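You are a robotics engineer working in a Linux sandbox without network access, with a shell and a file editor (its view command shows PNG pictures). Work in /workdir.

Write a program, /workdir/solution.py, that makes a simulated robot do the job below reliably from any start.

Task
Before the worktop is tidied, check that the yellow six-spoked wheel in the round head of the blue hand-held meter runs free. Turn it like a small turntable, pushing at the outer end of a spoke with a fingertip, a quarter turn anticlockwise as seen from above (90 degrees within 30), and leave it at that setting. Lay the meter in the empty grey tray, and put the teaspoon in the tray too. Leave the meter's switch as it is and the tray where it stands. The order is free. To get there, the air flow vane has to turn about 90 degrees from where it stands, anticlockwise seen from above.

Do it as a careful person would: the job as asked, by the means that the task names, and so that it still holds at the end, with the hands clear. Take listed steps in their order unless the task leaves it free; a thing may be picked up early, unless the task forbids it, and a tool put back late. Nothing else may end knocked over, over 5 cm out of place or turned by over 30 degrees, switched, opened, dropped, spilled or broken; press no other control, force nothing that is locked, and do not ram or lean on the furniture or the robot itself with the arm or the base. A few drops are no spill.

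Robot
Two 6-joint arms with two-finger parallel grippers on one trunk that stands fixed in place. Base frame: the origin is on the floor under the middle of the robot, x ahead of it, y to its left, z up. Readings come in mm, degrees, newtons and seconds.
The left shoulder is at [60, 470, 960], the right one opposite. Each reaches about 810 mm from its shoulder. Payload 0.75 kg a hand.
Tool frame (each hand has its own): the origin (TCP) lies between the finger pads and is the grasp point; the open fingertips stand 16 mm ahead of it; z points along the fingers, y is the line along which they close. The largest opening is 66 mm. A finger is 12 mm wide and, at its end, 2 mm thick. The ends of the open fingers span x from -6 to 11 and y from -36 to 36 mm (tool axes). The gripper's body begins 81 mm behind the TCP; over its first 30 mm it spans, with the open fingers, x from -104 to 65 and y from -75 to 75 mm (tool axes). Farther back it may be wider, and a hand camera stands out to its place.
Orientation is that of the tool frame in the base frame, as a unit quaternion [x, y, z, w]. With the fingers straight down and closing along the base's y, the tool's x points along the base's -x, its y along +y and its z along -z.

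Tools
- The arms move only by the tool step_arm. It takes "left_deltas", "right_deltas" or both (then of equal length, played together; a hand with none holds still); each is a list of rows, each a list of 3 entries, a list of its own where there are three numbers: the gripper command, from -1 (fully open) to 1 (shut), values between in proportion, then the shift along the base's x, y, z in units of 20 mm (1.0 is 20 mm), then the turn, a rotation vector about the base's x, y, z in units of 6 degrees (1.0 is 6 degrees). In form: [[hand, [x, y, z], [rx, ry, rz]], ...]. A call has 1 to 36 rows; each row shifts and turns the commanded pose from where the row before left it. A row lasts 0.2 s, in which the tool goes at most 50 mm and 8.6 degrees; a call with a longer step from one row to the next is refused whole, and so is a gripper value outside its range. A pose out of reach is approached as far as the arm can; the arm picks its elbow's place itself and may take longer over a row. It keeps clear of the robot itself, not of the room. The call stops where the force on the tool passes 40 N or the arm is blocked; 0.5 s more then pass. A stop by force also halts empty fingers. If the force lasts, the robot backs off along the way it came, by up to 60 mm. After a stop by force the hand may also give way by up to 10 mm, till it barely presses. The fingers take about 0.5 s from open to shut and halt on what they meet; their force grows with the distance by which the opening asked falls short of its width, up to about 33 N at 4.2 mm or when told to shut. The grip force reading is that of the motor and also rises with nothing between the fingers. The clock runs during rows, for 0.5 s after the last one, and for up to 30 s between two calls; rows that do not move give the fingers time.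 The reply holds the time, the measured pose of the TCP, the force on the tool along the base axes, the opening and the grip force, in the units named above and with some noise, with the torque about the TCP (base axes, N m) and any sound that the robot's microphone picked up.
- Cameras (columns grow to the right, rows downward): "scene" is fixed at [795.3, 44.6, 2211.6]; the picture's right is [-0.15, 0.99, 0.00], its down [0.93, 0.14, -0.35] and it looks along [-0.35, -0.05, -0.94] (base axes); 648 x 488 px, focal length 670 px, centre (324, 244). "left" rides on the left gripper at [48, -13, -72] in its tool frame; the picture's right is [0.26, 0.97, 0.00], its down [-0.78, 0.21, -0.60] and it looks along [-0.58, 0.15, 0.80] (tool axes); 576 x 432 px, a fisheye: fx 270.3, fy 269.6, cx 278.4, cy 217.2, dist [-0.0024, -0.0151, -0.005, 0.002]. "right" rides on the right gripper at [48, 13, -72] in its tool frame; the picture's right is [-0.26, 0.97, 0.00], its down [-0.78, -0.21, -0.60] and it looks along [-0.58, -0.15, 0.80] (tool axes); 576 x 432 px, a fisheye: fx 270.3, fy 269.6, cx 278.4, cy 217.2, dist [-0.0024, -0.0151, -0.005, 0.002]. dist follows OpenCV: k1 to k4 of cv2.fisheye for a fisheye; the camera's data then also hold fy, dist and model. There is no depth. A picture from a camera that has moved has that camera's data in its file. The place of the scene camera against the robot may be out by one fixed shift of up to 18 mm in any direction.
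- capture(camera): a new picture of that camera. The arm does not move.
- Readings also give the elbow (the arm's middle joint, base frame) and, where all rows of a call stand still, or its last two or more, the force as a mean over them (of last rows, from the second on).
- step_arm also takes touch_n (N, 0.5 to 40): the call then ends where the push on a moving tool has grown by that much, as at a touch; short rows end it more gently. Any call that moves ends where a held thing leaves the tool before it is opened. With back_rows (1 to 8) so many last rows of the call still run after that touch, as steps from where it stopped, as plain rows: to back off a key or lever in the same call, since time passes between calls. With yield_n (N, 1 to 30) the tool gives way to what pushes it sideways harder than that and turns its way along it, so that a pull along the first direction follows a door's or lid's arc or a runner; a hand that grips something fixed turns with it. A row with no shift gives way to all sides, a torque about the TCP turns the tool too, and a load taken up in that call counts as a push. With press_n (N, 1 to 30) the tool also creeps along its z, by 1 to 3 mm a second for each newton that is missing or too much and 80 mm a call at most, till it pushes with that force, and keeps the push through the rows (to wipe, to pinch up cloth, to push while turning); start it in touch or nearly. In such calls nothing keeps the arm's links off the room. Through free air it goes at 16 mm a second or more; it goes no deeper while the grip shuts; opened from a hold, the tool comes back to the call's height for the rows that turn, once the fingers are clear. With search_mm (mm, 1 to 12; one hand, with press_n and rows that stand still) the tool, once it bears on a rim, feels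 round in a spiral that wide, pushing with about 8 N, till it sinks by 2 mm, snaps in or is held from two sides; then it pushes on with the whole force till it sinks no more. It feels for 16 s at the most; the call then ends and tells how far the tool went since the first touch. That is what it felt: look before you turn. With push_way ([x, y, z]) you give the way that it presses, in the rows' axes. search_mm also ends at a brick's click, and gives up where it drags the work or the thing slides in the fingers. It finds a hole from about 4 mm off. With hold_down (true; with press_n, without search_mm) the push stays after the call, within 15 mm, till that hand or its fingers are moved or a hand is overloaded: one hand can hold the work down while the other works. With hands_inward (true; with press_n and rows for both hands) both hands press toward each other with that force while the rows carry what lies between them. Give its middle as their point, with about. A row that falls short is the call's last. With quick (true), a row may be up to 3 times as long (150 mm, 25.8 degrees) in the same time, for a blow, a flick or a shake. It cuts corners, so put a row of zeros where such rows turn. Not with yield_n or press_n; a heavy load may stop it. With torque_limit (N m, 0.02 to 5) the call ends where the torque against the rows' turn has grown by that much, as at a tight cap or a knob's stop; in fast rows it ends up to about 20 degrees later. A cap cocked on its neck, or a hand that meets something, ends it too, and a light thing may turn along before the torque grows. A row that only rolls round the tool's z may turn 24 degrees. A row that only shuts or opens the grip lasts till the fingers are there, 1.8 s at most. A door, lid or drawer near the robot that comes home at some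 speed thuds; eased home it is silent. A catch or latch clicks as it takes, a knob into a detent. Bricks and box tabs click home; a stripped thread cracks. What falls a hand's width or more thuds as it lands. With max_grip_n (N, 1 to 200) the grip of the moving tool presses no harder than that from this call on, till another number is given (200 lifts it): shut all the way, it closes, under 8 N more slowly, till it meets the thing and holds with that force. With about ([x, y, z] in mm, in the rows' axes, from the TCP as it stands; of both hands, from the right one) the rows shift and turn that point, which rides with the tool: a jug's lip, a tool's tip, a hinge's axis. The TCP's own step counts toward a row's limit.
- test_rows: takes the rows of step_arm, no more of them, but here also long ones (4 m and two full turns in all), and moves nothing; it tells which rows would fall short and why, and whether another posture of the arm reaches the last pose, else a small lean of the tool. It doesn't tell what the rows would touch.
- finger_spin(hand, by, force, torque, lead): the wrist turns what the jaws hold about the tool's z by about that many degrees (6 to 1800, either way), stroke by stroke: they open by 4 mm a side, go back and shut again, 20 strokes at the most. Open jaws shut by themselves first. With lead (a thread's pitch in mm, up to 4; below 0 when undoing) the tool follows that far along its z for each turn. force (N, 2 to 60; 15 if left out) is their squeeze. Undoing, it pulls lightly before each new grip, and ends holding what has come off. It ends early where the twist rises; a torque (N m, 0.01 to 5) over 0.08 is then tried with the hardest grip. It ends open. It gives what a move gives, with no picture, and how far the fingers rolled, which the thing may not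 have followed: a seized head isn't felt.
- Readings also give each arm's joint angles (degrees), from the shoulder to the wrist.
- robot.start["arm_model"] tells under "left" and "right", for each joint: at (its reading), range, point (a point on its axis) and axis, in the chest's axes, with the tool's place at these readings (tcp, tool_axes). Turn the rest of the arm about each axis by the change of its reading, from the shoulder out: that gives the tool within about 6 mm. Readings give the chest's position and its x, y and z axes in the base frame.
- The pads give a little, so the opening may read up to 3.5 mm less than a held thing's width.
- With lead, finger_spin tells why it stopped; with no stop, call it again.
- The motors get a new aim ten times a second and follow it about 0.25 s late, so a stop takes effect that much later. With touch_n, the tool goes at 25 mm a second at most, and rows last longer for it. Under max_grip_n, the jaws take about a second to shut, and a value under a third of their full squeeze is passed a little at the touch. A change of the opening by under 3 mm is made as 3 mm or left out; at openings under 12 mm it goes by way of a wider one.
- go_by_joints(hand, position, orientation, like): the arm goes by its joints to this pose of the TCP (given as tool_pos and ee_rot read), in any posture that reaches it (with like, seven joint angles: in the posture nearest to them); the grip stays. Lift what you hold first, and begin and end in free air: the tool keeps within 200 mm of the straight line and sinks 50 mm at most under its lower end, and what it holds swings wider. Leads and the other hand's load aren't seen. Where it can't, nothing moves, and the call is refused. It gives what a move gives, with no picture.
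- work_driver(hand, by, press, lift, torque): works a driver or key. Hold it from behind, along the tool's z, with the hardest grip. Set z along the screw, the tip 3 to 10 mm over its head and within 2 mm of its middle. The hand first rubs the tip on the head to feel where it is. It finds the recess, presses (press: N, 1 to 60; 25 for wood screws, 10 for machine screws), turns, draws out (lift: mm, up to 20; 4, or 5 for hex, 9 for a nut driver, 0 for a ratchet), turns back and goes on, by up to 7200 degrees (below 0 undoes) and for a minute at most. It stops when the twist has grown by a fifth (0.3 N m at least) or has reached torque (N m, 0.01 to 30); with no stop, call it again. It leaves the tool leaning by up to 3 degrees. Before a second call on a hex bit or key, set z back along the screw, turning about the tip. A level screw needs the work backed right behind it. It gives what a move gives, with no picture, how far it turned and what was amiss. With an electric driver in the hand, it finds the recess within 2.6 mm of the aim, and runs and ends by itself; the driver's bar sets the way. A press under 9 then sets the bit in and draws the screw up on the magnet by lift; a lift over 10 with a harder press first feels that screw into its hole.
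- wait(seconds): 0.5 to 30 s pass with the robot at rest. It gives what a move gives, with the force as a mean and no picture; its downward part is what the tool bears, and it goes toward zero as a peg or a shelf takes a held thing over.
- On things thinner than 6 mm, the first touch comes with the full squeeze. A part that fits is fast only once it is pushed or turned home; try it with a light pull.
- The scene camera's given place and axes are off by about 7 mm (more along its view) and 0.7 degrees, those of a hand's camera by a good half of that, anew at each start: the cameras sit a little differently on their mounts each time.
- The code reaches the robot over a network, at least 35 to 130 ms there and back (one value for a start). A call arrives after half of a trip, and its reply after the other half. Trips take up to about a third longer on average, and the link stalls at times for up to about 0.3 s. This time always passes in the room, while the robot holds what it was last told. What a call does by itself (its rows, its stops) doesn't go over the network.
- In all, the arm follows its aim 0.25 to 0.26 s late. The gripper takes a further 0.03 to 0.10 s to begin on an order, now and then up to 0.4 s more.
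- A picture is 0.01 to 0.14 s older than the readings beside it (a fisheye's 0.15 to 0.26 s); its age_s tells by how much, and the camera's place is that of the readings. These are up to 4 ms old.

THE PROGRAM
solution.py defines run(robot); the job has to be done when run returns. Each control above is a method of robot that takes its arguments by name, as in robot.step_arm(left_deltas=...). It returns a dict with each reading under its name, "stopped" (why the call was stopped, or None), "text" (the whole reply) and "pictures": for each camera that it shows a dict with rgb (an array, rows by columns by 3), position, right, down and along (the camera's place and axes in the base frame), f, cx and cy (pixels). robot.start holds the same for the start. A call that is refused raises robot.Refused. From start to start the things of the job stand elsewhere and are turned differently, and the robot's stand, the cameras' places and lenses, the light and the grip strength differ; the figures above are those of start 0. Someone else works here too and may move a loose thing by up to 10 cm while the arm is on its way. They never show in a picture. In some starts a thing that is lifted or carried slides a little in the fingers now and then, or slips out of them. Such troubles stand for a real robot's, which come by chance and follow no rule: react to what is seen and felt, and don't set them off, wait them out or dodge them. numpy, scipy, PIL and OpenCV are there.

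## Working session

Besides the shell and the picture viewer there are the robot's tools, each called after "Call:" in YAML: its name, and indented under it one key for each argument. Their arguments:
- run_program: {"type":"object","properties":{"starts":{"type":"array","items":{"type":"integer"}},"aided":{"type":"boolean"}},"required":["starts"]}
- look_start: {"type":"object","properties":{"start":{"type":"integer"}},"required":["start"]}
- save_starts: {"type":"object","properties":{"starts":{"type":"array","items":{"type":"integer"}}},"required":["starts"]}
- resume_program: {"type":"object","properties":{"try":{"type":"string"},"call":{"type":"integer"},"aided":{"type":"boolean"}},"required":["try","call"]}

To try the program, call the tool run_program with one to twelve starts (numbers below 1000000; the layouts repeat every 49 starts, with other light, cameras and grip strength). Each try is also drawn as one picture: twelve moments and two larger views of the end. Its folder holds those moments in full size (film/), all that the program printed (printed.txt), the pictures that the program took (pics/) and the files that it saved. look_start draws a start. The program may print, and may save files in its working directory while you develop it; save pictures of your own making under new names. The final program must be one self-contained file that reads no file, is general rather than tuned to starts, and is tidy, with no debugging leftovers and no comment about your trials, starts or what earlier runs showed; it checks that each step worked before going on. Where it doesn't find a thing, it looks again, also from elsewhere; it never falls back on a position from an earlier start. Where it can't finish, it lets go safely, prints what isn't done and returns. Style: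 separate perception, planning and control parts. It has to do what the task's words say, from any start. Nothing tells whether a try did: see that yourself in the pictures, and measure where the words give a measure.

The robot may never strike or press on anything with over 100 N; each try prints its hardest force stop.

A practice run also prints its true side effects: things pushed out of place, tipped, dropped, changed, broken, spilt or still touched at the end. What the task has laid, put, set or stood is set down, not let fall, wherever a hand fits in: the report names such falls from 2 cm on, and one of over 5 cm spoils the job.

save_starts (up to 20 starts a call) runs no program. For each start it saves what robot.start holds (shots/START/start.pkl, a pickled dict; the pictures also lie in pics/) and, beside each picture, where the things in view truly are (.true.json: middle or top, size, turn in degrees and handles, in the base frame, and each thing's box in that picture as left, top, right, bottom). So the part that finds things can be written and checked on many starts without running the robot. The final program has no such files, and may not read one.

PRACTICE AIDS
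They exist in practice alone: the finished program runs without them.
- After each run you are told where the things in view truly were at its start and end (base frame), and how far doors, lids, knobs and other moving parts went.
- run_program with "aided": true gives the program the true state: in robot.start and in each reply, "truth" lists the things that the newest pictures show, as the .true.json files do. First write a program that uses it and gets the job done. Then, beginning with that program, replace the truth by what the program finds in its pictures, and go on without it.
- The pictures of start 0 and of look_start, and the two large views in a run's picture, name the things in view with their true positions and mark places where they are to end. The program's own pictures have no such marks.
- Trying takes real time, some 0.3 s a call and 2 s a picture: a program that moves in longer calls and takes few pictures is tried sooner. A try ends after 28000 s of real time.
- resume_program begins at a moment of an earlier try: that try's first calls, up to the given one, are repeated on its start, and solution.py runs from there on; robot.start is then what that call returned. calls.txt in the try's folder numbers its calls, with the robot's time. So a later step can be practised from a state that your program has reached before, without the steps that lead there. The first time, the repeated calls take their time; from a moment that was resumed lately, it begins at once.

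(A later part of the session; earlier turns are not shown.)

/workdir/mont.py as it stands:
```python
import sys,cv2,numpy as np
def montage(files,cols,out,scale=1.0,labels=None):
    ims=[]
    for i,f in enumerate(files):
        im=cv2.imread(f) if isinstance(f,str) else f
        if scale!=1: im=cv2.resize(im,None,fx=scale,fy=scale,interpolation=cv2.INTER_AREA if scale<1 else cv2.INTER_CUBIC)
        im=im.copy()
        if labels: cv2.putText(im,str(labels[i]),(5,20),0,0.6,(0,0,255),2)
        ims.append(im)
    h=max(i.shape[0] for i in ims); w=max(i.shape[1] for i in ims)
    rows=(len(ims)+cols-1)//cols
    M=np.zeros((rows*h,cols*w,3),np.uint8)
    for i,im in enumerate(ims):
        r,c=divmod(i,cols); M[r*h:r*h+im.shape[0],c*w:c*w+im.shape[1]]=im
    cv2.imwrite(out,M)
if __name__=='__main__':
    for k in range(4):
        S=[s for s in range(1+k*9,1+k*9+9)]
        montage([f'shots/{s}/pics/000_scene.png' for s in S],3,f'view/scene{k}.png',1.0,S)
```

```bash
cd /workdir && cat src/a_head.py src/b_view.py src/c_meter.py
```

```text
"""Turn the air flow meter's wheel a quarter turn, then lay the meter and the teaspoon in the tray.

Lengths are in mm and angles in degrees. A pose is a 4 x 4 matrix, or a stack of them. The frame of
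a thing has its origin under the thing's middle on the surface it lies on, x along its length, z up.
"""
import copy
import itertools
from collections import Counter, defaultdict, namedtuple
from functools import cached_property, partial, reduce

import cv2
import numpy as np
from scipy import ndimage
from scipy.spatial.transform import Rotation

# ======================================================================================
# Shapes and sizes
# ======================================================================================

WORKTOP_Z = 915.0
WORK_X, WORK_Y = (200.0, 760.0), (-680.0, 680.0)
WHEEL_TURN, WHEEL_TOLERANCE = 90.0, 30.0

# A thing is made of boxes (x from, x to, y from, y to, top). The meter's x points to its round
# head, the spoon's to its bowl.
Shape = namedtuple("Shape", "name boxes")
BODY, HEAD, SWITCH = (-89, 33, -27, 27, 28), (33, 89, -28, 28, 19.6), (-72, -46, -9, 9, 52)
METER = Shape("meter", (BODY, HEAD, SWITCH))
TOPPLED = Shape("toppled meter", ((-89, 89, -28, 28, 56),))
SPOON = Shape("teaspoon", ((-70, 25, -4.5, 4.5, 14), (25, 70, -14.5, 14.5, 12)))
TRAY = Shape("tray", ((-110, 110, 75, 80, 40), (-110, 110, -80, -75, 40),
                      (105, 110, -80, 80, 40), (-110, -105, -80, 80, 40)))
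TRAY_OUTSIDE, TRAY_INSIDE, TRAY_TOP, TRAY_FLOOR = np.array([110.0, 80.0]), np.array([105.0, 75.0]), 40.0, 3.0
LEAST_LIKENESS = {METER: 0.33, TOPPLED: 0.4, SPOON: 0.35, TRAY: 0.3}

DISPLAY_X, DISPLAY_HALF_WIDTH = (-13.6, 12.6), 21.5
HUB = np.array([61.0, 0.0, 10.6])
RING_INNER, RING_OUTER, RING_TOP = 23.7, 27.8, 19.6
SPOKE_LENGTH, SPOKE_HALF_WIDTH, SPOKE_PITCH = 20.1, 3.65, 60.0
BOWL, BOWL_HALF = np.array([47.5, 0.0, 8.0]), np.array([22.5, 14.5, 0.0])

# Hand, in the tool frame. A finger is a wedge that ends in a thin edge along x.
FULL_OPENING, FINGER_LENGTH = 66.0, 60
TIP_Z, TIP_X, TIP_INSET = 16.0, (-0.7, 8.7), 0.6
CAMERA_MOUNT = {
    "left": ([48.2, -12.9, -71.6], [0.256, 0.9667, 0.0], [-0.577, 0.153, 0.8023]),
    "right": ([48.3, 12.9, -71.8], [-0.256, 0.9667, 0.0], [-0.577, -0.153, 0.8023]),
}

# A way of taking a thing or letting it go: the opening, the sideways lean that may be added for reach,
# the most lean in all, and the length of the fingers that has to stay clear of other things.
Handling = namedtuple("Handling", "opening lean most_lean clear", defaults=[28, FINGER_LENGTH])

# How a thing is held: where along it, with the fingertips how high and at which slants to keep off a
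# wall; the ways of taking it, for ever less room, and how good each is; the way of letting go; and the
# openings that mean it is in the hand.
Grip = namedtuple("Grip", "along tip_height slants takes release held")
GRIPS = {
    METER: Grip((-8, -22, 6), 7.0, [], {Handling(FULL_OPENING, 7): 1, Handling(60, 7, clear=0): 0.02},
                Handling(63, 14), (48, 60)),
    TOPPLED: Grip((0,), 20.0, [], {Handling(FULL_OPENING, 7): 1, Handling(44, 7, clear=0): 0.02},
                  Handling(48, 14), (20, 40)),
    SPOON: Grip((-15, -30), 0.0, [18, -18], {Handling(30, 10, 12): 1, Handling(19, 10): 0.5,
                                             Handling(17, 10, 12, clear=0): 0.02}, Handling(20, 26), (0.5, 12)),
}
PUSH_OPENING, PUSH_RADIUS, PUSH_STEP = 22.0, 16.0, 12.0
COASTING = 9.0  # The wheel runs on after a push, so it is more often ahead of the fingertip than behind.
CARRY_HEIGHT, CARRY_MARGIN = TRAY_TOP + 14.0, 20.0
CLUTTER_HEIGHT, CLUTTER_MARGIN = 60.0, 28.0

# Near full stretch, the joints' friction reads as a large force that stops the arm.
LEAST_SLACK, GOOD_SLACK = 20.0, 38.0
MOST_BEND, HOVER_TIP = 122.0, 9.0
FIRM_TOUCH = 20.0
FREE_HEIGHT, LOOKOUT_HEIGHT = 100.0, 150.0
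PARK = np.array([250.0, 560.0, 1130.0])
MOST_ROUNDS, MOST_FAILURES = 40, 12


class Trouble(Exception):
    """A step did not work."""


# ======================================================================================
# Geometry
# ======================================================================================

def pose(position=(0, 0, 0), rotation=np.eye(3)):
    position = np.asarray(position, float)
    result = np.zeros(np.broadcast_shapes(position.shape[:-1], rotation.shape[:-2]) + (4, 4))
    result[..., :3, :3], result[..., :3, 3], result[..., 3, 3] = rotation, position, 1
    return result


def turn(vector):
    """Rotation matrix of a rotation vector."""
    return Rotation.from_rotvec(np.radians(vector)).as_matrix()


def turn_between(start, end):
    """Rotation vector that takes one pose's axes to another's."""
    return np.degrees(Rotation.from_matrix(end[:3, :3] @ start[:3, :3].T).as_rotvec())


def flat_pose(x, y, yaw, z=WORKTOP_Z):
    return pose(np.stack(np.broadcast_arrays(x, y, z), -1), turn(np.multiply.outer(yaw, [0, 0, 1])))


def flattened(frame, z=WORKTOP_Z):
    return flat_pose(*frame[:2, 3], yaw_of(frame), z)


def yaw_of(frame):
    return np.degrees(np.arctan2(frame[..., 1, 0], frame[..., 0, 0]))


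def tilt_of(frame):
    return np.degrees(np.arccos(np.clip(frame[..., 2, 2], -1, 1)))


def apply(frame, points):
    """Points of a frame in the frame outside it; a stack of frames gives a stack of point sets."""
    points = np.asarray(points, float)
    shift = frame[..., None, :3, 3] if frame.ndim > 2 and points.ndim > 1 else frame[..., :3, 3]
    return points @ np.swapaxes(frame[..., :3, :3], -1, -2) + shift


def inverse(frame):
    return np.linalg.inv(frame)


def raised(frame, height):
    return pose([0, 0, height]) @ frame


def nudged(frame, change, about=(0, 0, 0)):
    """The pose shifted by change[:3] and turned by change[3:6] about a point, all in its own axes."""
    rotation = turn(change[..., 3:6])
    return frame @ pose(change[..., :3] + np.asarray(about) - rotation @ about, rotation)


def distance(first, second):
    return np.linalg.norm(first[..., :3, 3] - second[..., :3, 3], axis=-1)


def heading(angle):
    angle = np.radians(angle)
    return np.stack([np.cos(angle), np.sin(angle), np.zeros_like(angle)], -1)


def wrap(angle, period=360.0):
    return (angle + period / 2) % period - period / 2


def unit(vectors):
    return vectors / np.maximum(np.linalg.norm(vectors, axis=-1, keepdims=True), 1e-9)


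def ramp(values, zero, one):
    return np.clip((values - zero) / (one - zero), 0, 1)


def grid(*axes):
    return np.array(list(itertools.product(*axes)), float)


def border(x0, x1, y0, y1, heights, spacing):
    """Points round a rectangle, at each of the heights."""
    xs, ys = (np.linspace(low, high, int(np.ceil((high - low) / spacing)) + 1) for low, high in ((x0, x1), (y0, y1)))
    return np.r_[grid(xs, (y0, y1), heights), grid((x0, x1), ys, heights)]


def footprint(shape):
    return np.concatenate([border(*box[:4], [0], 14) for box in shape.boxes])


def propped_up(shape, frame):
    """Poses near a level one for a thing that has an end or a side on something."""
    tilted = nudged(frame, grid([0], [0], [0], (0, 24, -24), (0, 17, -17), [0])[1:])
    return pose(np.outer(WORKTOP_Z - apply(tilted, footprint(shape))[..., 2].min(1), (0, 0, 1))) @ tilted


def finger_corners(height, opening, sign):
    """Corners of a finger's cross-section at a height above its tip, those on its back first."""
    pad = opening / 2 - TIP_INSET
    xs = TIP_X[0] - 0.36 * height, TIP_X[1] + 0.22 * height + 0.5 * max(height - 45, 0)
    ys = pad + 1.5 + 0.35 * min(height, 50), pad + 0.05 * height
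    return np.array([[x, sign * y, TIP_Z - height] for y in ys for x in xs])


# ======================================================================================
# Perception
# ======================================================================================

class View:
    """A picture with its camera's pose, and the part of it that nothing known hides."""

    def __init__(self, picture, camera=None):
        if camera is None:
            axes = np.array([picture["right"], picture["down"], picture["along"]]).T
            camera = pose(picture["position"], Rotation.from_matrix(axes).as_matrix())
        self.picture, self.camera = picture, camera
        self.fisheye = picture.get("model") == "fisheye"
        self.focal = np.array([picture["f"], picture.get("fy", picture["f"])])
        self.centre = np.array([picture["cx"], picture["cy"]])
        self.rgb = cv2.GaussianBlur(np.asarray(picture["rgb"], np.float32), (0, 0), 0.7)
        rows, columns = self.rgb.shape[:2]
        self.free = np.zeros((rows, columns), np.uint8)
        self.free[4:-4, 4:-4] = 1
        if self.fisheye:
            self.free &= cv2.circle(np.zeros_like(self.free), (columns // 2, rows // 2), int(0.478 * columns), 1, -1)

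    def project(self, points):
        local = apply(inverse(self.camera), points)
        if not self.fisheye:
            return self.centre + self.focal * local[..., :2] / local[..., 2:]
        radius = np.maximum(np.hypot(local[..., 0], local[..., 1]), 1e-9)
        angle = np.minimum(np.arctan2(radius, local[..., 2]), 1.5)
        bent = angle * np.polyval([*self.picture["dist"][::-1], 1.0], angle ** 2)
        return self.centre + self.focal * local[..., :2] * (bent / radius)[..., None]

    def scale(self, point):
        """Pixels to a millimetre at a point."""
        return self.focal[0] / np.linalg.norm(point - self.camera[:3, 3], axis=-1)

    def covered_by(self, points):
        """The part of the picture that a convex body with these corners covers."""
        hull = cv2.convexHull(self.project(points).round().astype(np.int32))
        return cv2.fillConvexPoly(np.zeros_like(self.free), hull, 1)

    def hide(self, points):
        self.free = self.free & ~cv2.dilate(self.covered_by(points), np.ones((5, 5)))

    def floor_of(self, tray):
        """This view with all but the tray's floor left out."""
        view, (x, y) = copy.copy(self), TRAY_INSIDE - 3
        for height in (TRAY_FLOOR, TRAY_TOP):
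            view.free = view.free & self.covered_by(apply(tray, border(-x, x, -y, y, [height], 20)))
        return view

    def hide_fingers(self, tool, opening):
        """Leave out the fingers, piece by piece, and their mounts out to the sides of the hand."""
        for sign, height in itertools.product((1, -1), range(0, 80, 10)):
            piece = [finger_corners(end, opening, sign) for end in (height, height + 10)]
            self.hide(apply(tool, np.vstack(piece + [[-20, sign * 100, -81]])))

    def hide_thing(self, shape, frame):
        self.hide(apply(frame, np.concatenate([border(*box[:4], (0, box[4]), 20) for box in shape.boxes])))

    def at(self, image, points):
        """An image's values where these points appear."""
        pixels = np.clip(self.project(points) + 0.5, 0, np.array(image.shape[1::-1]) - 1).astype(int)
        return image[pixels[..., 1], pixels[..., 0]]

    def sees(self, points):
        return self.at(self.free, points) > 0

    @cached_property
    def wood(self):
        """The worktop's colour in this picture."""
        red, green, blue = self.rgb.transpose(2, 0, 1)
        warmth = (red - blue) / (red + blue + 8)
        wooden = (warmth > 0.1) & (warmth < 0.45) & (green > 50)
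        return np.median(self.rgb[wooden], 0) if wooden.sum() > 500 else np.array([150.0, 124.0, 90.0])

    @cached_property
    def tint(self):
        """Blueness beside the worktop: wood is near 0, grey near 0.5, blue over 1, yellow under -1."""
        logs = np.log((self.rgb + 6) / (self.wood + 6))
        return logs[..., 2] - logs[..., 0]

    @cached_property
    def shade(self):
        """Brightness beside the worktop's."""
        return self.rgb[..., 1] / self.wood[1]

    @cached_property
    def woodiness(self):
        return ramp(self.tint, 0.34, 0.18) * ramp(self.tint, -0.8, -0.5)


class Pattern:
    """What a thing looks like. Each part is (points, an image that should be 1 where they appear,
    weight). The first few parts (round_parts) lie round the anchor, however the thing is turned."""

    def __init__(self, view, anchor, parts, round_parts=1):
        self.view, self.anchor, self.round_parts = view, np.asarray(anchor, float) * [1, 1, 0], round_parts
        self.parts = [(points, np.where(view.free, image, np.nan), weight) for points, image, weight in parts]

    def likeness(self, frames, unseen, parts=None):
        """How well the picture fits each pose, from 0 to 1; unseen is what a hidden point counts."""
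        return np.prod([np.nan_to_num(self.view.at(image, apply(frames, points)), nan=unseen).mean(-1) ** weight
                        for points, image, weight in self.parts[:parts]], axis=0)

    def refine(self, guess, spread, unseen=0.5):
        """The best pose near a guess, and its likeness. spread is how far off the guess may be, in
        shifts along and turns about its own axes."""
        random, spread = np.random.default_rng(0), np.asarray(spread, float)
        changes = random.uniform(-1, 1, (3000, 6))
        for _ in range(7):
            frames = nudged(guess, changes * spread)
            scores = self.likeness(frames, unseen)
            order = np.argsort(-scores * np.exp(-0.03 * (changes ** 2).sum(1)))
            best = changes[order[:30]]
            scatter = 1.5 * np.cov(best.T) + 1e-4 * np.eye(6)
            changes = np.r_[best, random.multivariate_normal(best.mean(0), scatter, 500)]
        return frames[order[0]], scores[order[0]]

    def search(self, spots, avoid=(), unseen=0.25):
        """The best pose with the anchor near one of the spots and away from the poses to avoid,
        and its likeness."""
        spots = spots[self.view.sees(spots) & (self.view.scale(spots) > 0.3)]
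        if not len(spots):
            return None, 0.0
        scores = self.likeness(pose(spots - self.anchor), unseen, self.round_parts)
        spots = spots[np.argsort(-scores)[:min((scores >= 0.5 * scores.max()).sum() + 100, 2500)]]
        frames = (pose(spots)[:, None] @ flat_pose(0, 0, np.arange(0, 360, 6.0), 0)).reshape(-1, 4, 4)
        frames = frames @ pose(-self.anchor)
        scores = np.concatenate([self.likeness(some, unseen) for some in np.array_split(frames, 30)])
        for place in avoid:
            scores[distance(frames, place) < 35] = 0
        found = []
        for _ in range(3):
            frame = frames[scores.argmax()]
            scores[distance(frames, frame) < 35] = 0
            found.append(self.refine(frame, [8, 8, 10, 0, 0, 6], unseen))
        return max(found, key=lambda result: result[1])


def meter_pattern(view, glare=0.0):
    """glare is how much a wheel counts that the light has robbed of its colour."""
    blue, yellow = ramp(view.tint, 0.62, 0.9), glare + (1 - glare) * ramp(view.tint, -0.25, -0.55)
    angles = np.arange(0, 360, 20.0)
    wheel = HUB + np.concatenate([radius * heading(angles + radius) for radius in (4, 9, 13)])
    ring = HUB * [1, 1, 0] + [0, 0, RING_TOP] + 25.7 * heading(angles)
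< truncated lines 336-353 >
... corners = np.r_[TRAY_OUTSIDE, TRAY_TOP] * np.array([[1, -1, 1], [1, 1, 1], [-1, 1, 1], [-1, -1, 1]])
    for index, outward in enumerate(heading(np.arange(0, 360, 90.0))):
        yield corners[[index, (index + 1) % 4]], outward, (eye - corners[index]) @ outward > 0


def tray_pattern(view, guess=None):
    grey = ramp(view.shade, 0.27, 0.42) * ramp(view.shade, 1.25, 1.0) * (1 - view.woodiness)
    floor = np.concatenate([radius * heading(np.arange(0, 360, 30.0)) for radius in (25, 60)]) + [0, 0, TRAY_TOP]
    eye = np.zeros(3) if guess is None else apply(inverse(guess), view.camera[:3, 3])
    inside, around = [], []
    for ends, outward, facing in tray_sides(eye):
        rim = np.linspace(*ends, 10)[1:-1]
        for margin in (3, 9, 15):
            inside.extend(rim - margin * outward)
            around.extend(rim * [1, 1, not facing] + margin * outward)
    return Pattern(view, (0, 0, 0), [(floor, 0.4 + 0.6 * grey, 1), (np.array(inside), 1 - view.woodiness, 3),
                                     (np.array(around), view.woodiness, 1)])


def steel_on_wood(view, window):
    """Polished steel lacks the colour of the wood round it."""
    ground = cv2.medianBlur(view.rgb.astype(np.uint8), window).astype(np.float32)
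    red, blue = ground[..., 0], ground[..., 2]
    wood_red, _, wood_blue = view.wood
    on_wood = (red - blue) / (red + blue + 8) > 0.3 * (wood_red - wood_blue) / (wood_red + wood_blue + 8)
    colour = np.maximum(red - blue, 0.15 * (wood_red - wood_blue))
    return ramp((view.rgb[..., 0] - view.rgb[..., 2]) / colour, 0.88, 0.5) * on_wood


def steel_in_tray(view, window):
    """Polished steel shows as streaks that are lighter than the floor on both sides."""
    light = np.log(view.rgb[..., 1] + 15)
    darkest = ndimage.minimum_filter(np.where(view.free, light, np.inf), window // 3)
    floor = ndimage.maximum_filter(np.where(view.free, darkest, 0), window // 3)
    return ramp(ndimage.grey_closing((light - floor) * view.free, window // 12), 0.18, 0.38)


def spoon_pattern(view, near, tray=None):
    """The spoon near a point on the worktop, or in a tray."""
    window = 2 * int(np.clip(30 * view.scale(near), 8, 60)) + 1
    view = view if tray is None else view.floor_of(tray)
    steel = (steel_on_wood if tray is None else steel_in_tray)(view, window) * ramp(np.abs(view.tint), 1.1, 0.8)
    angles, xs = np.arange(0, 360, 20.0), np.linspace(-67, 20, 16)
    bowl = BOWL + np.concatenate([share * BOWL_HALF * heading(angles) for share in (0.4, 0.85)])
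    middle = np.c_[xs, 0 * xs, np.interp(xs, (-70, 0, 25), (2, 11, 10))]
    width = np.outer(np.interp(xs, (-40, 10), (4.2, 2.1)), (0, 1, 0))
    handle = np.r_[middle - 0.5 * width, middle + 0.5 * width]
    around = np.r_[middle + width + (0, 4, 0), middle - width - (0, 4, 0), grid((-75, -80), (-2, 2), [2]),
                   BOWL + (BOWL_HALF + (4, 4, 0)) * heading(np.arange(-150, 151, 20.0))]
    plain = (1 - steel) * (view.woodiness if tray is None else 1)
    return Pattern(view, BOWL, [(bowl, steel, 1), (handle, steel, 1), (around, plain, 2)])


class Outline:
    """Points on a thing's edges, each with the edge's direction, its outward side and the
    index of the picture channel that drops across it."""

    def __init__(self):
        self.points, self.tangents, self.outward = np.empty((3, 0, 3))
        self.channel = np.empty(0, int)

    def add(self, points, tangents, outward, channel):
        self.points = np.r_[self.points, points]
        self.tangents = np.r_[self.tangents, np.broadcast_to(tangents, points.shape)]
        self.outward = np.r_[self.outward, np.broadcast_to(outward, points.shape)]
        self.channel = np.r_[self.channel, np.full(len(points), channel)]

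    def add_line(self, start, end, outward, channel, count):
        start, end = np.asarray(start, float), np.asarray(end, float)
        shares = np.linspace(0.12, 0.88, count)[:, None]
        self.add(start + shares * (end - start), unit(end - start), outward, channel)

    def in_picture(self, view, frame):
        """Pixels of the points, and the outward normals of the edges there."""
        pixels = view.project(apply(frame, self.points))
        along = view.project(apply(frame, self.points + 0.1 * self.tangents)) - pixels
        normals = unit(along[:, ::-1] * [1, -1])
        outward = view.project(apply(frame, self.points + 0.1 * self.outward)) - pixels
        return pixels, normals * np.where((normals * outward).sum(1) < 0, -1, 1)[:, None]

    def profiles(self, channels, pixels):
        """Channel values at pixels, which are indexed by the outline's points first."""
        values = np.zeros(pixels.shape[:-1])
        for index in np.unique(self.channel):
            chosen = pixels[self.channel == index]
            values[self.channel == index] = ndimage.map_coordinates(
                channels[index], [chosen[..., 1], chosen[..., 0]], order=1, mode="nearest")
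        return values


def fit_outline(view, channels, model, showing, spread, reaches, contrast):
    """Fit a model to the picture's edges.

    model(change) gives an outline and its pose, showing(outline, pose) the points that are in sight.
    spread is the change to be expected in each parameter, reaches are the search distances in
    pixels, round by round. Returns the change and which points lie on an edge.
    """
    spread = np.asarray(spread, float)
    change = np.zeros(len(spread))

    def pixels_at(values):
        outline, frame = model(values)
        return view.project(apply(frame, outline.points))

    for reach in reaches:
        outline, frame = model(change)
        pixels, normals = outline.in_picture(view, frame)
        offsets = np.arange(-reach - 0.75, reach + 0.76, 0.25)
        values = outline.profiles(channels, pixels[:, None] + offsets[:, None] * normals[:, None])
        drops, offsets = values[:, :-6] - values[:, 6:], offsets[3:-3]
        best = (drops * (1 - 0.4 * (offsets / reach) ** 2)).argmax(1)
        near = np.abs(offsets - offsets[best, None]) <= 1.5
        peak = np.where(near, drops, 0).max(1)
        weights = np.where(near, np.maximum(drops - 0.7 * peak[:, None], 0), 0)
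        misses = (weights * offsets).sum(1) / np.maximum(weights.sum(1), 1e-9)
        found = showing(outline, frame) & (peak > contrast) & (np.abs(misses) < reach - 0.25)
        slopes = np.stack([((pixels_at(change + 0.01 * step) - pixels) * normals).sum(1) / 0.01
                           for step in np.eye(len(spread))], 1)
        step, noise = np.zeros(len(spread)), max(0.5, reach / 4)
        for _ in range(6):
            trust = found / (noise ** 2 + (misses - slopes @ step) ** 2)
            step = np.linalg.solve(slopes.T @ (slopes * trust[:, None]) + np.diag(spread ** -2),
                                   slopes.T @ (trust * misses) - change / spread ** 2)
        change = change + step
    return change, found & (np.abs(misses - slopes @ step) < 1.0)


def edge_scores(view, channels, outline, frames, showing, limit):
    """How well the outline lies on edges at each of several nearby poses."""
    _, normals = outline.in_picture(view, frames[len(frames) // 2])
    pixels = view.project(apply(frames, outline.points)).swapaxes(0, 1)
    drops = (outline.profiles(channels, pixels - 2 * normals[:, None])
             - outline.profiles(channels, pixels + 2 * normals[:, None]))
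    return np.clip(drops[showing], -limit, limit).mean(0) / limit


def nominal_mount(side):
    position, right, along = (np.array(vector) for vector in CAMERA_MOUNT[side])
    return pose(position, Rotation.from_matrix(np.c_[right, np.cross(along, right), along]).as_matrix())


def measure_mount(picture, side):
    """The hand camera's pose in the tool frame, from the outline of the open fingers.
    Also returns the share of that outline that was found."""
    outline = Outline()
    heights = np.linspace(1.5, 24, 14)[:, None]
    for sign in (1, -1):
        pad = sign * (FULL_OPENING / 2 - TIP_INSET)
        for corner, slope, outward in (([TIP_X[1], sign * 35.3, TIP_Z], [0.21, sign * 0.42, -1], [1, 0, 0]),
                                       ([TIP_X[0], pad, TIP_Z], [-0.35, sign * 0.1, -1], [-1, -sign, 0])):
            outline.add(corner + heights * slope, slope, outward, 0)
        outline.add_line([TIP_X[0] + 1, pad, TIP_Z], [TIP_X[1] - 1, pad, TIP_Z], [0, -sign, 1], 0, 7)
    view = View(picture, nominal_mount(side))
    darkness = -view.rgb.max(2)
    everywhere = np.ones(len(outline.points), bool)
    frames = pose(grid(np.arange(-9, 9.1, 0.75), np.arange(-7.5, 7.6, 0.75), np.arange(-10, 10.1, 2)))
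    start = frames[edge_scores(view, [-np.log(25 - darkness)], outline, frames, everywhere, 0.6).argmax()]
    eye = view.camera[:3, 3]
    change, found = fit_outline(view, [darkness], lambda values: (outline, nudged(start, values, eye)),
                                lambda *_: everywhere, [3, 3, 3, 0.15, 0.15, 0.15], (5, 3, 2, 2), 12)
    return inverse(nudged(start, change, eye)) @ view.camera, found.mean()


DISPLAY, SPOKES, RING_INSIDE, RING_OUTSIDE = range(4)


def meter_outline(wheel):
    outline = Outline()
    (x0, x1), half, z = DISPLAY_X, DISPLAY_HALF_WIDTH, BODY[4] + 0.3
    for x, sign in ((x0, -1), (x1, 1)):
        outline.add_line([x, -half, z], [x, half, z], [sign, 0, 0], DISPLAY, 12)
        outline.add_line([x0, sign * half, z], [x1, sign * half, z], [0, sign, 0], DISPLAY, 8)
    for angle in wheel + np.arange(0, 360, SPOKE_PITCH):
        along, across = heading(angle), heading(angle + 90)
        end, half = HUB + SPOKE_LENGTH * along, SPOKE_HALF_WIDTH * across
        for sign in (1, -1):
            outline.add_line(HUB + 8.5 * along + sign * half, end + sign * half, sign * across, SPOKES, 5)
        outline.add_line(end - 0.8 * half, end + 0.8 * half, along, SPOKES, 3)
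    angles = np.arange(0, 360, 7.5)
    middle = np.r_[HUB[:2], RING_TOP]
    outline.add(middle + RING_INNER * heading(angles), heading(angles + 90), -heading(angles), RING_INSIDE)
    outline.add(middle + RING_OUTER * heading(angles), heading(angles + 90), heading(angles), RING_OUTSIDE)
    return outline


class MeterFit:
    """The meter's pose and its wheel's angle (known up to a spoke pitch), fitted to the edges near
    a guess. spread is how far off the guess may be in shift, tilt and yaw."""

    def __init__(self, view, guess, spread):
        self.view = view
        red, green, blue = view.rgb.transpose(2, 0, 1)
        self.channels = [red, (red + green) / 2 - 0.5 * blue, blue, blue - red]
        shift, tilt, yaw = spread
        start, wheel = self.search(guess, shift)
        first = float(np.clip(3 * view.scale(apply(start, HUB)), 3, 7))

        def model(change):
            return meter_outline(wheel + change[6]), nudged(start, change, HUB)

        change, found = fit_outline(view, self.channels, model, self.showing, [shift] * 3 + [tilt, tilt, yaw, 8],
                                    (first, first, 4, 3, 2, 2), 8)
        outline, self.pose = model(change)
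        self.wheel = wheel + change[6]
        self.found = np.bincount(outline.channel[found], minlength=4)
        self.share = found.sum() / max(self.showing(outline, self.pose).sum(), 1)
        self.wheel_seen = self.share > 0.55 and self.found[SPOKES] >= 14
        self.body_seen = self.share > 0.55 and self.found[DISPLAY] >= 14

    def showing(self, outline, frame):
        """Which outline points are hidden neither by the meter itself nor by the fingers."""
        points = outline.points
        rays = apply(inverse(frame), self.view.camera[:3, 3]) - points

        def crossing(z):
            return points + rays * ((z - points[:, 2]) / rays[:, 2])[:, None]

        under_rim = np.linalg.norm(crossing(RING_TOP)[:, :2] - HUB[:2], axis=1) > RING_INNER - 0.8
        above = crossing(BODY[4])
        under_body = (above[:, 0] < BODY[1]) & (np.abs(above[:, 1]) < BODY[3])
        wall_shows = (rays * outline.outward).sum(1) > 0.05 * rays[:, 2]
        hidden = ((outline.channel == SPOKES) & under_rim) | ((outline.channel != DISPLAY) & under_body)
        hidden |= (outline.channel == RING_OUTSIDE) & (wall_shows | (points[:, 0] < HUB[0] - 15))
        return ~hidden & self.view.sees(apply(frame, points))

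    def search(self, guess, shift):
        """The best shift of the guess and the best angle of the wheel."""
        steps = np.linspace(-1.5 * shift, 1.5 * shift, 11)
        frames = guess @ pose(grid(steps, steps, [-shift, 0, shift]))
        best = (-np.inf, guess, 0.0)
        for angle in np.arange(0, SPOKE_PITCH, 7.5):
            outline = meter_outline(angle)
            showing = self.showing(outline, guess)
            if showing.any():
                scores = edge_scores(self.view, self.channels, outline, frames, showing, 40)
                if scores.max() > best[0]:
                    best = (scores.max(), frames[scores.argmax()], angle)
        return best[1:]


class TrayFit:
    """The tray's pose, fitted to the edges near a guess whose tilt may be off by so much. Where
    neither end shows, the guess stands for its place lengthwise."""

    def __init__(self, view, guess, tilt=2.0):
        self.view, self.spread = view, [6, 6, 2.5 * tilt, tilt, tilt, 3]
        greyness = 100 * cv2.GaussianBlur(np.clip(view.tint, -0.15, 0.5), (0, 0), 0.8)
        darkness = -30 * np.log(view.shade + 0.1)
        self.channels = [greyness, darkness, greyness + darkness]
        fits = [self.fit(guess @ pose(shift)) for shift in grid((0, -12, 12), (0, -12, 12), [1.5 * tilt])]
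        self.share, self.pose, self.found = self.fit(max(fits, key=lambda fit: fit[0])[1])
        ends, sides = self.found[::2], self.found[1::2]
        self.seen = self.share > 0.5 and ends.max() >= 5 and sides.max() >= 5
        self.sides_seen = self.share > 0.6 and sides.sum() >= 10
        if ends.max() < 5:
            self.pose = self.pose @ pose(apply(inverse(self.pose), guess[:3, 3]) * [1, 0, 0])

    def fit(self, start):
        """The share of the visible outline that lies on edges, the pose, and the points found on each side."""
        outline, sides = Outline(), []
        for index, (ends, outward, facing) in enumerate(tray_sides(apply(inverse(start), self.view.camera[:3, 3]))):
            for height, channel in ((0, 0), (1, 1)) if facing else ((1, 2),):
                outline.add_line(*(ends * [1, 1, height]), outward, channel, 24)
                sides += [index] * 24

        def showing(_, frame):
            return self.view.sees(apply(frame, outline.points))

        change, found = fit_outline(self.view, self.channels, lambda values: (outline, nudged(start, values)),
                                    showing, self.spread, (12, 8, 5, 3, 2), 5)
        fitted = nudged(start, change)
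        share = found.sum() / (showing(outline, fitted).sum() + 5)
        return share, fitted, np.bincount(np.array(sides)[found], minlength=4)
```

```bash
cd /workdir && cat src/d_world.py; cat lp.py
```

```text
Sighting = namedtuple("Sighting", "pose spoke share")


def floor_height(tray):
    return WORKTOP_Z + (0 if tray is None else TRAY_FLOOR)


def pattern_of(shape, view, near, tray=None):
    if shape is SPOON:
        return spoon_pattern(view, near, tray)
    return toppled_pattern(view) if shape is TOPPLED else meter_pattern(view)


def search_for(shape, view, avoid=(), around=None, tray=None):
    """Look for a thing all over the worktop, or round a pose, which may be in a tray.
    Returns its pose, or None."""
    spacing = 10 if shape is TRAY else 5
    spots = grid(np.arange(*WORK_X, spacing), np.arange(*WORK_Y, spacing), [WORKTOP_Z])
    if around is not None:
        spots = spots[np.linalg.norm(spots - around[:3, 3], axis=1) < 170]
    if not len(spots):
        return None
    nearest = spots[view.scale(spots).argmax()]
    pattern = tray_pattern(view, around) if shape is TRAY else pattern_of(shape, view, nearest, tray)
    frame, likeness = pattern.search(spots, avoid)
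    return flattened(frame) if likeness > LEAST_LIKENESS[shape] else None


def measure(shape, view, guess, spread, tray=None):
    """A thing's pose in a hand camera's picture near a guess and, for the meter, the angle of a
    spoke. spread is how far off the guess may be in shift, tilt and yaw. None if it is not there."""
    shift, tilt, yaw = spread
    if shape in (SPOON, TOPPLED):
        guess = flattened(guess, floor_height(tray))
        frame, likeness = pattern_of(shape, view, guess[:3, 3], tray).refine(guess, [shift, shift, 0, 0, 0, yaw])
        return Sighting(frame, None, likeness) if likeness > 0.7 * LEAST_LIKENESS[shape] else None
    rough, better = shift > 8, guess
    if rough:
        pattern = meter_pattern(view, 0.5) if shape is METER else tray_pattern(view, guess)
        better, _ = pattern.refine(guess, [shift, shift, 12, tilt, tilt, yaw])
        spread = (4, 3, 2)
    if shape is TRAY:
        starts = [guess, flattened(better)] if rough else [guess]
        fit = max((TrayFit(view, start) for start in starts), key=lambda fit: (fit.seen, fit.share))
        return Sighting(fit.pose, None, fit.share) if fit.seen or (fit.sides_seen and not rough) else None
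    fit = MeterFit(view, better, spread)
    if not (fit.wheel_seen or fit.body_seen):
        return None
    return Sighting(fit.pose, fit.wheel if fit.wheel_seen else None, fit.share)


class Wheel:
    """How far the wheel has turned. Its spokes are alike, so it is followed in small steps."""

    def __init__(self):
        self.first, self.turned = None, 0.0

    def note(self, spoke, expected=0.0):
        """Take in a spoke's angle. Returns how far the wheel has turned since the last one."""
        if self.first is None:
            self.first = spoke
        change = expected + wrap(spoke - self.spoke - expected, SPOKE_PITCH)
        self.turned += change
        return change

    @property
    def spoke(self):
        return self.first + self.turned

    @property
    def lacking(self):
        return WHEEL_TURN - self.turned


class World:
    """Where the things are, and what else stands on the worktop."""

    CELL, CORNER, CELLS = 5.0, np.array([100.0, -800.0]), (170, 320)

    def __init__(self):
        self.poses = {}
        self.room = self.footing = np.zeros(self.CELLS)

    def update(self, shape, frame):
        """Note a thing's pose. What lies in the tray keeps its place in it."""
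        if shape is TRAY:
            change = frame @ inverse(self.poses[TRAY])
            self.poses.update({other: change @ self.poses[other] for other in GRIPS if self.in_tray(other)})
        self.poses[shape] = frame

    def map_worktop(self, view):
        """Measure for each cell how far off other things are (room), and bare wood ends (footing)."""
        cells = np.insert(self.CORNER + self.CELL * np.indices(self.CELLS).transpose(1, 2, 0), 2, WORKTOP_Z, 2)
        in_picture = view.sees(cells)
        for shape, frame in self.poses.items():
            view.hide_thing(shape, frame)
        covered = ndimage.binary_dilation(in_picture & ~view.sees(cells), iterations=2)
        wooden = in_picture & (view.at(view.woodiness, cells) > 0.5)
        bare = wooden & (view.at(view.shade, cells) > 0.6)
        wide = ndimage.binary_opening(bare, iterations=2)
        patches, _ = ndimage.label(wide | covered)
        largest = wide & (patches == 1 + np.bincount(patches[wide], minlength=2)[1:].argmax())
        worktop = np.zeros(self.CELLS, np.uint8)
        if largest.any():
            cv2.fillConvexPoly(worktop, cv2.convexHull(cv2.findNonZero(largest.astype(np.uint8))), 1)
        worktop = ndimage.binary_erosion(worktop, iterations=2)
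        self.room = self.CELL * ndimage.distance_transform_edt(~ndimage.binary_opening(worktop & ~wooden & ~covered))
        self.footing = self.CELL * ndimage.distance_transform_edt(worktop & ~ndimage.binary_opening(~bare & ~covered))

    def at(self, layer, points):
        cells = np.clip((points[..., :2] - self.CORNER) / self.CELL + 0.5, 0, np.array(self.CELLS) - 1).astype(int)
        return layer[cells[..., 0], cells[..., 1]]

    def obstacles(self, without):
        return [(box, frame) for shape, frame in self.poses.items() if shape is not without for box in shape.boxes]

    def clutter_gap(self, points):
        """How far points are beside the unknown things, and how far above them."""
        return np.maximum(self.at(self.room, points) - CLUTTER_MARGIN, 0), points[..., 2] - WORKTOP_Z - CLUTTER_HEIGHT

    def over_tray(self, points):
        return (np.abs(apply(inverse(self.poses[TRAY]), points)[..., :2]) < TRAY_OUTSIDE).all(-1)

    def tray_under(self, shape):
        """The tray's pose if a thing's middle is over it, else None."""
        return self.poses[TRAY] if shape is not TRAY and self.over_tray(self.poses[shape][:3, 3]) else None

    def in_tray(self, shape):
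        """Whether a thing is within the tray's rim. Only the meter's ends are measured well enough to count."""
        points = footprint(shape) * (1 if shape is METER else 0.7)
        return {shape, TRAY} <= set(self.poses) and self.over_tray(apply(self.poses[shape], points)).all()
import pickle,cv2,numpy as np,sys
from mont import montage
from core import *
SH={'toppled meter':TOPPLED,'meter':METER,'tray':TRAY,'teaspoon':SPOON}
def entries(run):
    L=pickle.load(open(f'runs/{run}/log.pkl','rb'))
    for e in L: e['picture']['rgb']=cv2.imdecode(e['picture']['rgb'],1)
    return L
def view_of(e):
    v=View(e['picture'],e['camera']);v.free=np.unpackbits(e['free'])[:432*576].reshape(432,576).copy();return v
def draw(e,pose_=None):
    v=view_of(e);im=e['picture']['rgb'][...,::-1].copy()
    cs,_=cv2.findContours(v.free,cv2.RETR_LIST,cv2.CHAIN_APPROX_NONE);cv2.drawContours(im,cs,-1,(0,0,255),1)
    sh=SH[e['shape']]
    for F,c in ((e['guess'],(0,255,255)),(e['pose'] if pose_ is None else pose_,(0,255,0))):
        if F is None: continue
        for b in sh.boxes:
            for p in v.project(apply(F,border(*b[:4],[b[4] if sh is not SPOON else 6],6))):cv2.circle(im,tuple(int(x) for x in p),1,c,-1)
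    return im
if __name__=='__main__':
    ims=[];lab=[];C={}
    for a in sys.argv[1:]:
        run,ns=a.split(':');L=C.setdefault(run,None) or entries(run);C[run]=L
        for n in ns.split(','):
            sh={'o':'toppled meter','m':'meter','t':'tray','s':'teaspoon'}[n[0]]
            e=[e for e in L if e['n']==int(n[1:]) and e['shape']==sh][-1];ims.append(draw(e));lab.append(run[9:]+' '+n)
    montage(ims,2 if len(ims)<=4 else 3,'view/m.png',1 if len(ims)<=4 else 0.85,lab)
```

```bash
cd /workdir && python lp.py 036_start153:m11,m13,m16
```

```text
(no output)
```

View /workdir/view/m.png

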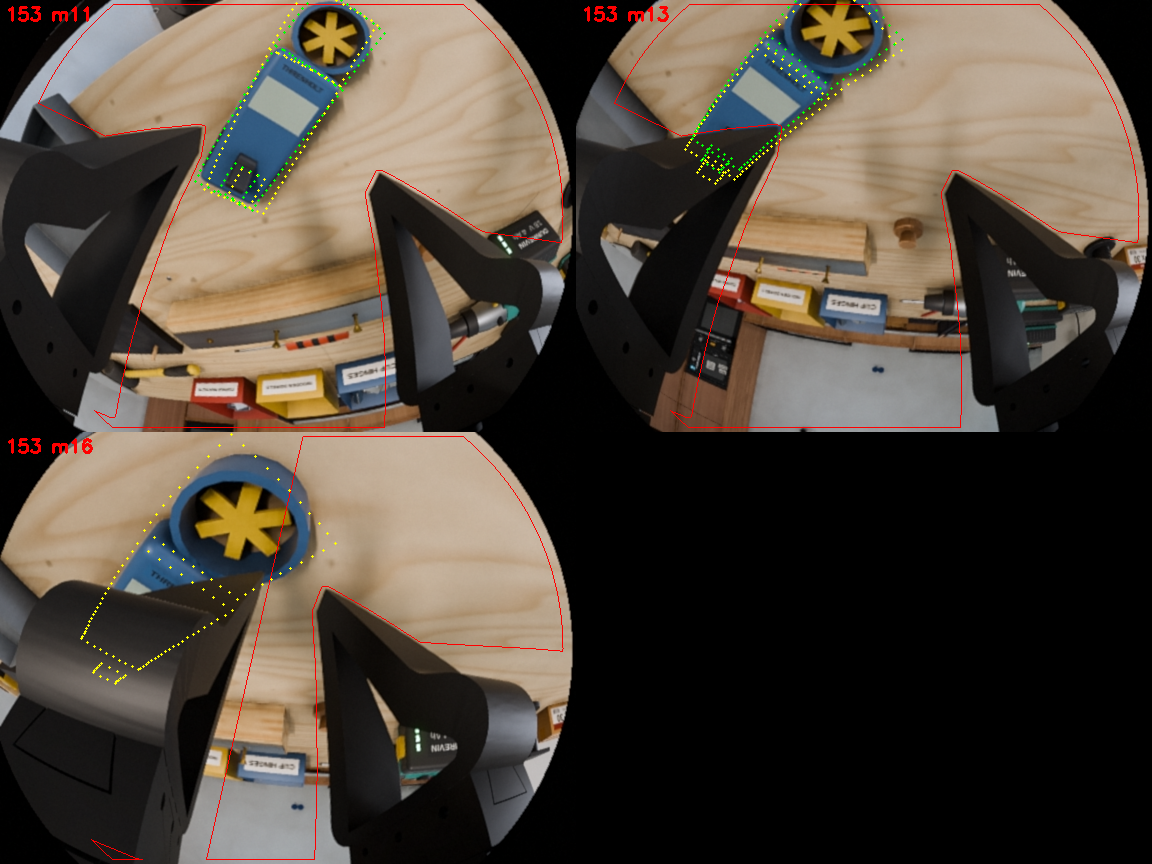

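```bash
cd /workdir && grep -n -A8 "def hide_fingers" old/src_ctx9a/b_view.py; cat src/g_arm.py; cat q12.py | head -40
```

```text
51:    def hide_fingers(self, tool, opening):
52-        for sign, height in itertools.product((1, -1), range(0, 80, 10)):
53-            piece = apply(tool, np.concatenate([finger_corners(end, opening, sign) for end in (height, height + 10)]))
54-            if apply(inverse(self.camera), piece)[:, 2].min() > 8:
55-                self.hide(piece)
56-
57-    def hide_thing(self, shape, frame):
58-        self.hide(apply(frame, np.concatenate([border(*box[:4], (0, box[4]), 20) for box in shape.boxes])))
59-


# ======================================================================================
# Control
# ======================================================================================

class Arm:
    """One arm with its hand and camera.

    Friction lets each joint rest anywhere within a dead band round its command. The arm keeps
    track of where in that band each joint is (lag, from -1 to 1), and commands each move with the
    band taken up.
    """

    STILL, MOST_SKEW = 0.07, 9.0
    ROW_SHIFT, ROW_TURN, ROW_TIME, MAX_ROWS = 20.0, 6.0, 0.2, 36
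    FAST, SLOW = (48.0, 8.4), (1.0, 2.0)  # The most shift and turn in a row.

    def __init__(self, robot, side):
        self.robot, self.side = robot, side
        self.kinematics = Kinematics(robot.start, side)
        self.mount, self.mount_share = nominal_mount(side), 0.0
        self.lag, self.grip = np.zeros(6), -1.0
        self.read(robot.start)

    @property
    def tool(self):
        return self.kinematics.as_true(self.reading)

    def read(self, reply):
        name = self.side + "_"
        self.reading = pose(reply[name + "tool_pos"], Rotation.from_quat(reply[name + "ee_rot"]).as_matrix())
        rough = np.array(reply[name + "joint angles"])[self.kinematics.moving]
        self.joints = self.kinematics.solve(self.reading, rough)
        self.opening, self.force = reply[name + "finger_gap"], reply[name + "contact_force"]

    def play(self, commands, rests, pace=FAST):
        """Send the steps between these joint commands as rows, and then some rows of rest."""
        poses, rows = [self.kinematics.forward(joints)[0] for joints in commands], []
        for before, after in zip(poses, poses[1:]):
            shift, rotation = after[:3, 3] - before[:3, 3], turn_between(before, after)
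            count = int(max(np.linalg.norm(shift) / pace[0], np.linalg.norm(rotation) / pace[1])) + 1
            rows += [[self.grip, list(shift / count / self.ROW_SHIFT), list(rotation / count / self.ROW_TURN)]] * count
        rows += [[self.grip, [0, 0, 0], [0, 0, 0]]] * rests
        for first in range(0, len(rows), self.MAX_ROWS):
            reply = self.robot.step_arm(**{self.side + "_deltas": rows[first:first + self.MAX_ROWS]})
            self.read(reply)
            if reply["stopped"]:
                self.lag = np.zeros(6)
                raise Trouble(reply["stopped"])

    def joints_for(self, tool, near):
        kinematics = self.kinematics
        return np.clip(kinematics.solve(kinematics.as_read(kinematics.within_reach(tool)), near), *kinematics.limits.T)

    def dead_band(self, tool):
        """Half the width of each joint's dead band, which depends on how far out the arm is."""
        reach = np.hypot(*self.kinematics.wrist(tool)[:2])
        shoulder, elbow = np.interp(reach, (200, 520), (0.7, 1.44)), np.interp(reach, (280, 490), (0.42, 0.15))
        return np.array([0.14, shoulder, elbow, 0.15, 0.18, 0.12])

    def follow(self, tools):
        """Move through these tool poses, one to a row. Errors grow along the way, so the end of a
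        long way outward is taken from new readings."""
        if len(tools) > 7 and self.kinematics.slack(tools[-1]) < 2 * GOOD_SLACK:
            self.pass_through(tools[:-3])
            tools = tools[-3:]
        self.pass_through(tools)

    def pass_through(self, tools, pace=FAST):
        joints = goal = origin = self.joints
        band = self.dead_band(self.tool)
        commands, lag = [joints + self.lag * band], 0.7 * self.lag
        for tool in tools:
            goal, band = self.joints_for(tool, goal), self.dead_band(tool)
            moving = np.abs(goal - joints) > self.STILL
            taken_up = np.where(moving, np.sign(goal - joints), lag)
            origin, lag = np.where(taken_up != lag, joints, origin), taken_up
            if len(commands) == 1:
                commands.append(joints + lag * band)
            joints = np.where(moving, goal, joints)
            commands.append(joints + lag * band)
        self.play(commands, 1, pace)
        under_way = (np.abs(lag) == 1) & ((self.joints - origin) * lag > 0.2)
        self.lag = np.where(under_way, lag, np.clip((commands[-1] - self.joints) / band, -1, 1))

    def move(self, target, speed=150.0):
        """Move the tool to a pose on a straight line."""
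        self.follow(self.kinematics.path(self.tool, target, speed * self.ROW_TIME))

    def creep(self, target):
        """Move to a pose nearby, so slowly that the fingers set nothing spinning."""
        self.pass_through(self.kinematics.path(self.tool, target, 5), self.SLOW)

    def lower(self, target, firmness=11.0):
        """Go down to a pose in short steps. Returns whether the hand stalled on something, that is, fell
        behind by more than firmness; the force readings hold too much friction to tell a light touch."""
        pressed = 0.0
        while self.tool[2, 3] > target[2, 3] + 2.5:
            waypoint = self.kinematics.path(self.tool, target, np.clip(distance(self.tool, target) / 5, 6, 10))[0]
            self.move(waypoint, 30)
            pressed = max(pressed + self.tool[2, 3] - waypoint[2, 3] - 1, 0)
            if pressed > firmness or (pressed > 2 and self.force[2] > FIRM_TOUCH):
                self.play([self.joints, self.joints_for(raised(self.tool, pressed - 1), self.joints)], 1)
                return True
        return False

    def rise(self, height):
        """Go straight up till the TCP is at least this high above the worktop."""
        lacking = WORKTOP_Z + height - self.tool[2, 3]
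        if lacking > 3:
            self.move(raised(self.tool, lacking), 70)

    def park(self):
        sign = np.sign(self.kinematics.shoulder[1])
        target = pose(PARK * [1, sign, 1], hand_down(180 + 25 * sign))
        if distance(self.tool, target) > 40:
            self.rise(FREE_HEIGHT)
            self.grip = -1.0
            self.move(target, 200)

    def set_opening(self, opening, rests=4):
        self.grip = float(np.clip(1 - 2 * opening / FULL_OPENING, -1, 1))
        self.play([], rests)

    def look(self):
        picture = self.robot.capture(camera=self.side)["pictures"][self.side]
        if self.opening > FULL_OPENING - 1 and self.mount_share < 0.97:
            mount, share = measure_mount(picture, self.side)
            if share > max(self.mount_share, 0.6):
                self.mount, self.mount_share = mount, share
        view = View(picture, self.tool @ self.mount)
        view.hide_fingers(self.tool, self.opening)
        return view

    def level(self, view, seen, height):
        """Correct the readings, and the view, by a thing that lies level at a known height, unless
        that takes more than the readings can be off. Returns the thing's corrected pose."""
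        skew = turn(np.degrees(np.cross(seen[:3, 2], (0, 0, 1)))) @ self.kinematics.skew
        if tilt_of(skew) > self.MOST_SKEW:
            return seen
        in_hand = inverse(self.tool) @ seen
        self.kinematics.skew = skew
        self.kinematics.sag[2] += height - (self.tool @ in_hand)[2, 3]
        view.camera = self.tool @ self.mount
        return self.tool @ in_hand
import glob,sys,pickle,numpy as np
from multiprocessing import Pool
import core
from lp import *
np.set_printoptions(precision=1,suppress=True)
def lev(v,seen,h):
    tool=v.camera@inverse(nominal_mount('right'));R=turn(np.degrees(np.cross(seen[:3,2],(0,0,1))))
    ch=pose(tool[:3,3])@pose(rotation=R)@pose(-tool[:3,3]);ch=pose([0,0,h-(ch@seen)[2,3]])@ch
    v.camera=ch@v.camera;return ch
def tight(v,g,sp):
    f=core.fit_outline
    core.fit_outline=lambda view,c,m,s,spread,*a:f(view,c,m,s,sp,*a)
    try:return TrayFit(v,g@pose([0,0,-3]))
    finally:core.fit_outline=f
def work(r):
    out=[];car=[];start,MOV=pickle.load(open('runs/'+r+'/mov.pkl','rb'));byn={m['n']:m for m in MOV}
    L=entries(r);lastm=None
    for i,e in enumerate(L):
        T=e.get('truth',{});t=T.get('door kit tray');m=T.get('air flow meter')
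        if e['shape']!='tray' or not t or not m:continue
        Tt=flat_pose(*t['centre'][:2],t['yaw']);Mt=flat_pose(*m['centre'][:2],m['yaw']+90,918)
        if np.abs((inverse(Tt)@Mt)[:2,3]).max()>50 or m['centre'][2]>935:continue
        def err(TT,MM):
            a=inverse(flattened(MM))@flattened(TT);b=inverse(Mt)@Tt
            return np.r_[a[:2,3]-b[:2,3],wrap(yaw_of(a)-yaw_of(b),180)]
        mv=byn.get(e['n']-1)
        def fresh():
            v=view_of(e)
            if mv:w=View(e['picture'],nominal_mount(mv['side']));w.hide_fingers(np.eye(4),mv['finger_gap']);v.free=v.free&w.free
            return v
        if e['spread'][0]>8 and e['pose'] is not None and i+1<len(L) and L[i+1]['n']==e['n'] and L[i+1]['shape']=='meter' and L[i+1]['pose'] is not None:
            v=fresh();T1=lev(v,e['pose'],915)@e['pose'];v.camera=L[i+1]['camera'];M=L[i+1]['pose'];ch=lev(v,M,918);M=ch@M
            f=TrayFit(v,flattened(T1),0.4);f2=TrayFit(v,flattened(ch@T1),0.4)
            out.append((r,e['n'],err(T1,M),err(ch@T1,M),err(f.pose,M),err(f2.pose,M),f.share));lastm=(inverse(T1)@M)
        elif e['spread'][0]<8 and lastm is not None and mv and mv['finger_gap']<12:
            g=e['guess']@lastm;res=[]
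            for sp in ((6,2,3),(30,6,12)):
                s=measure(METER,fresh(),g,sp)
                res.append(np.full(6,np.nan) if s is None else np.r_[s.pose[:2,3]-Mt[:2,3],s.pose[2,3]-918,wrap(yaw_of(s.pose)-yaw_of(Mt)),tilt_of(s.pose),s.share*10])
            car.append((r,e['n'],*res))
```

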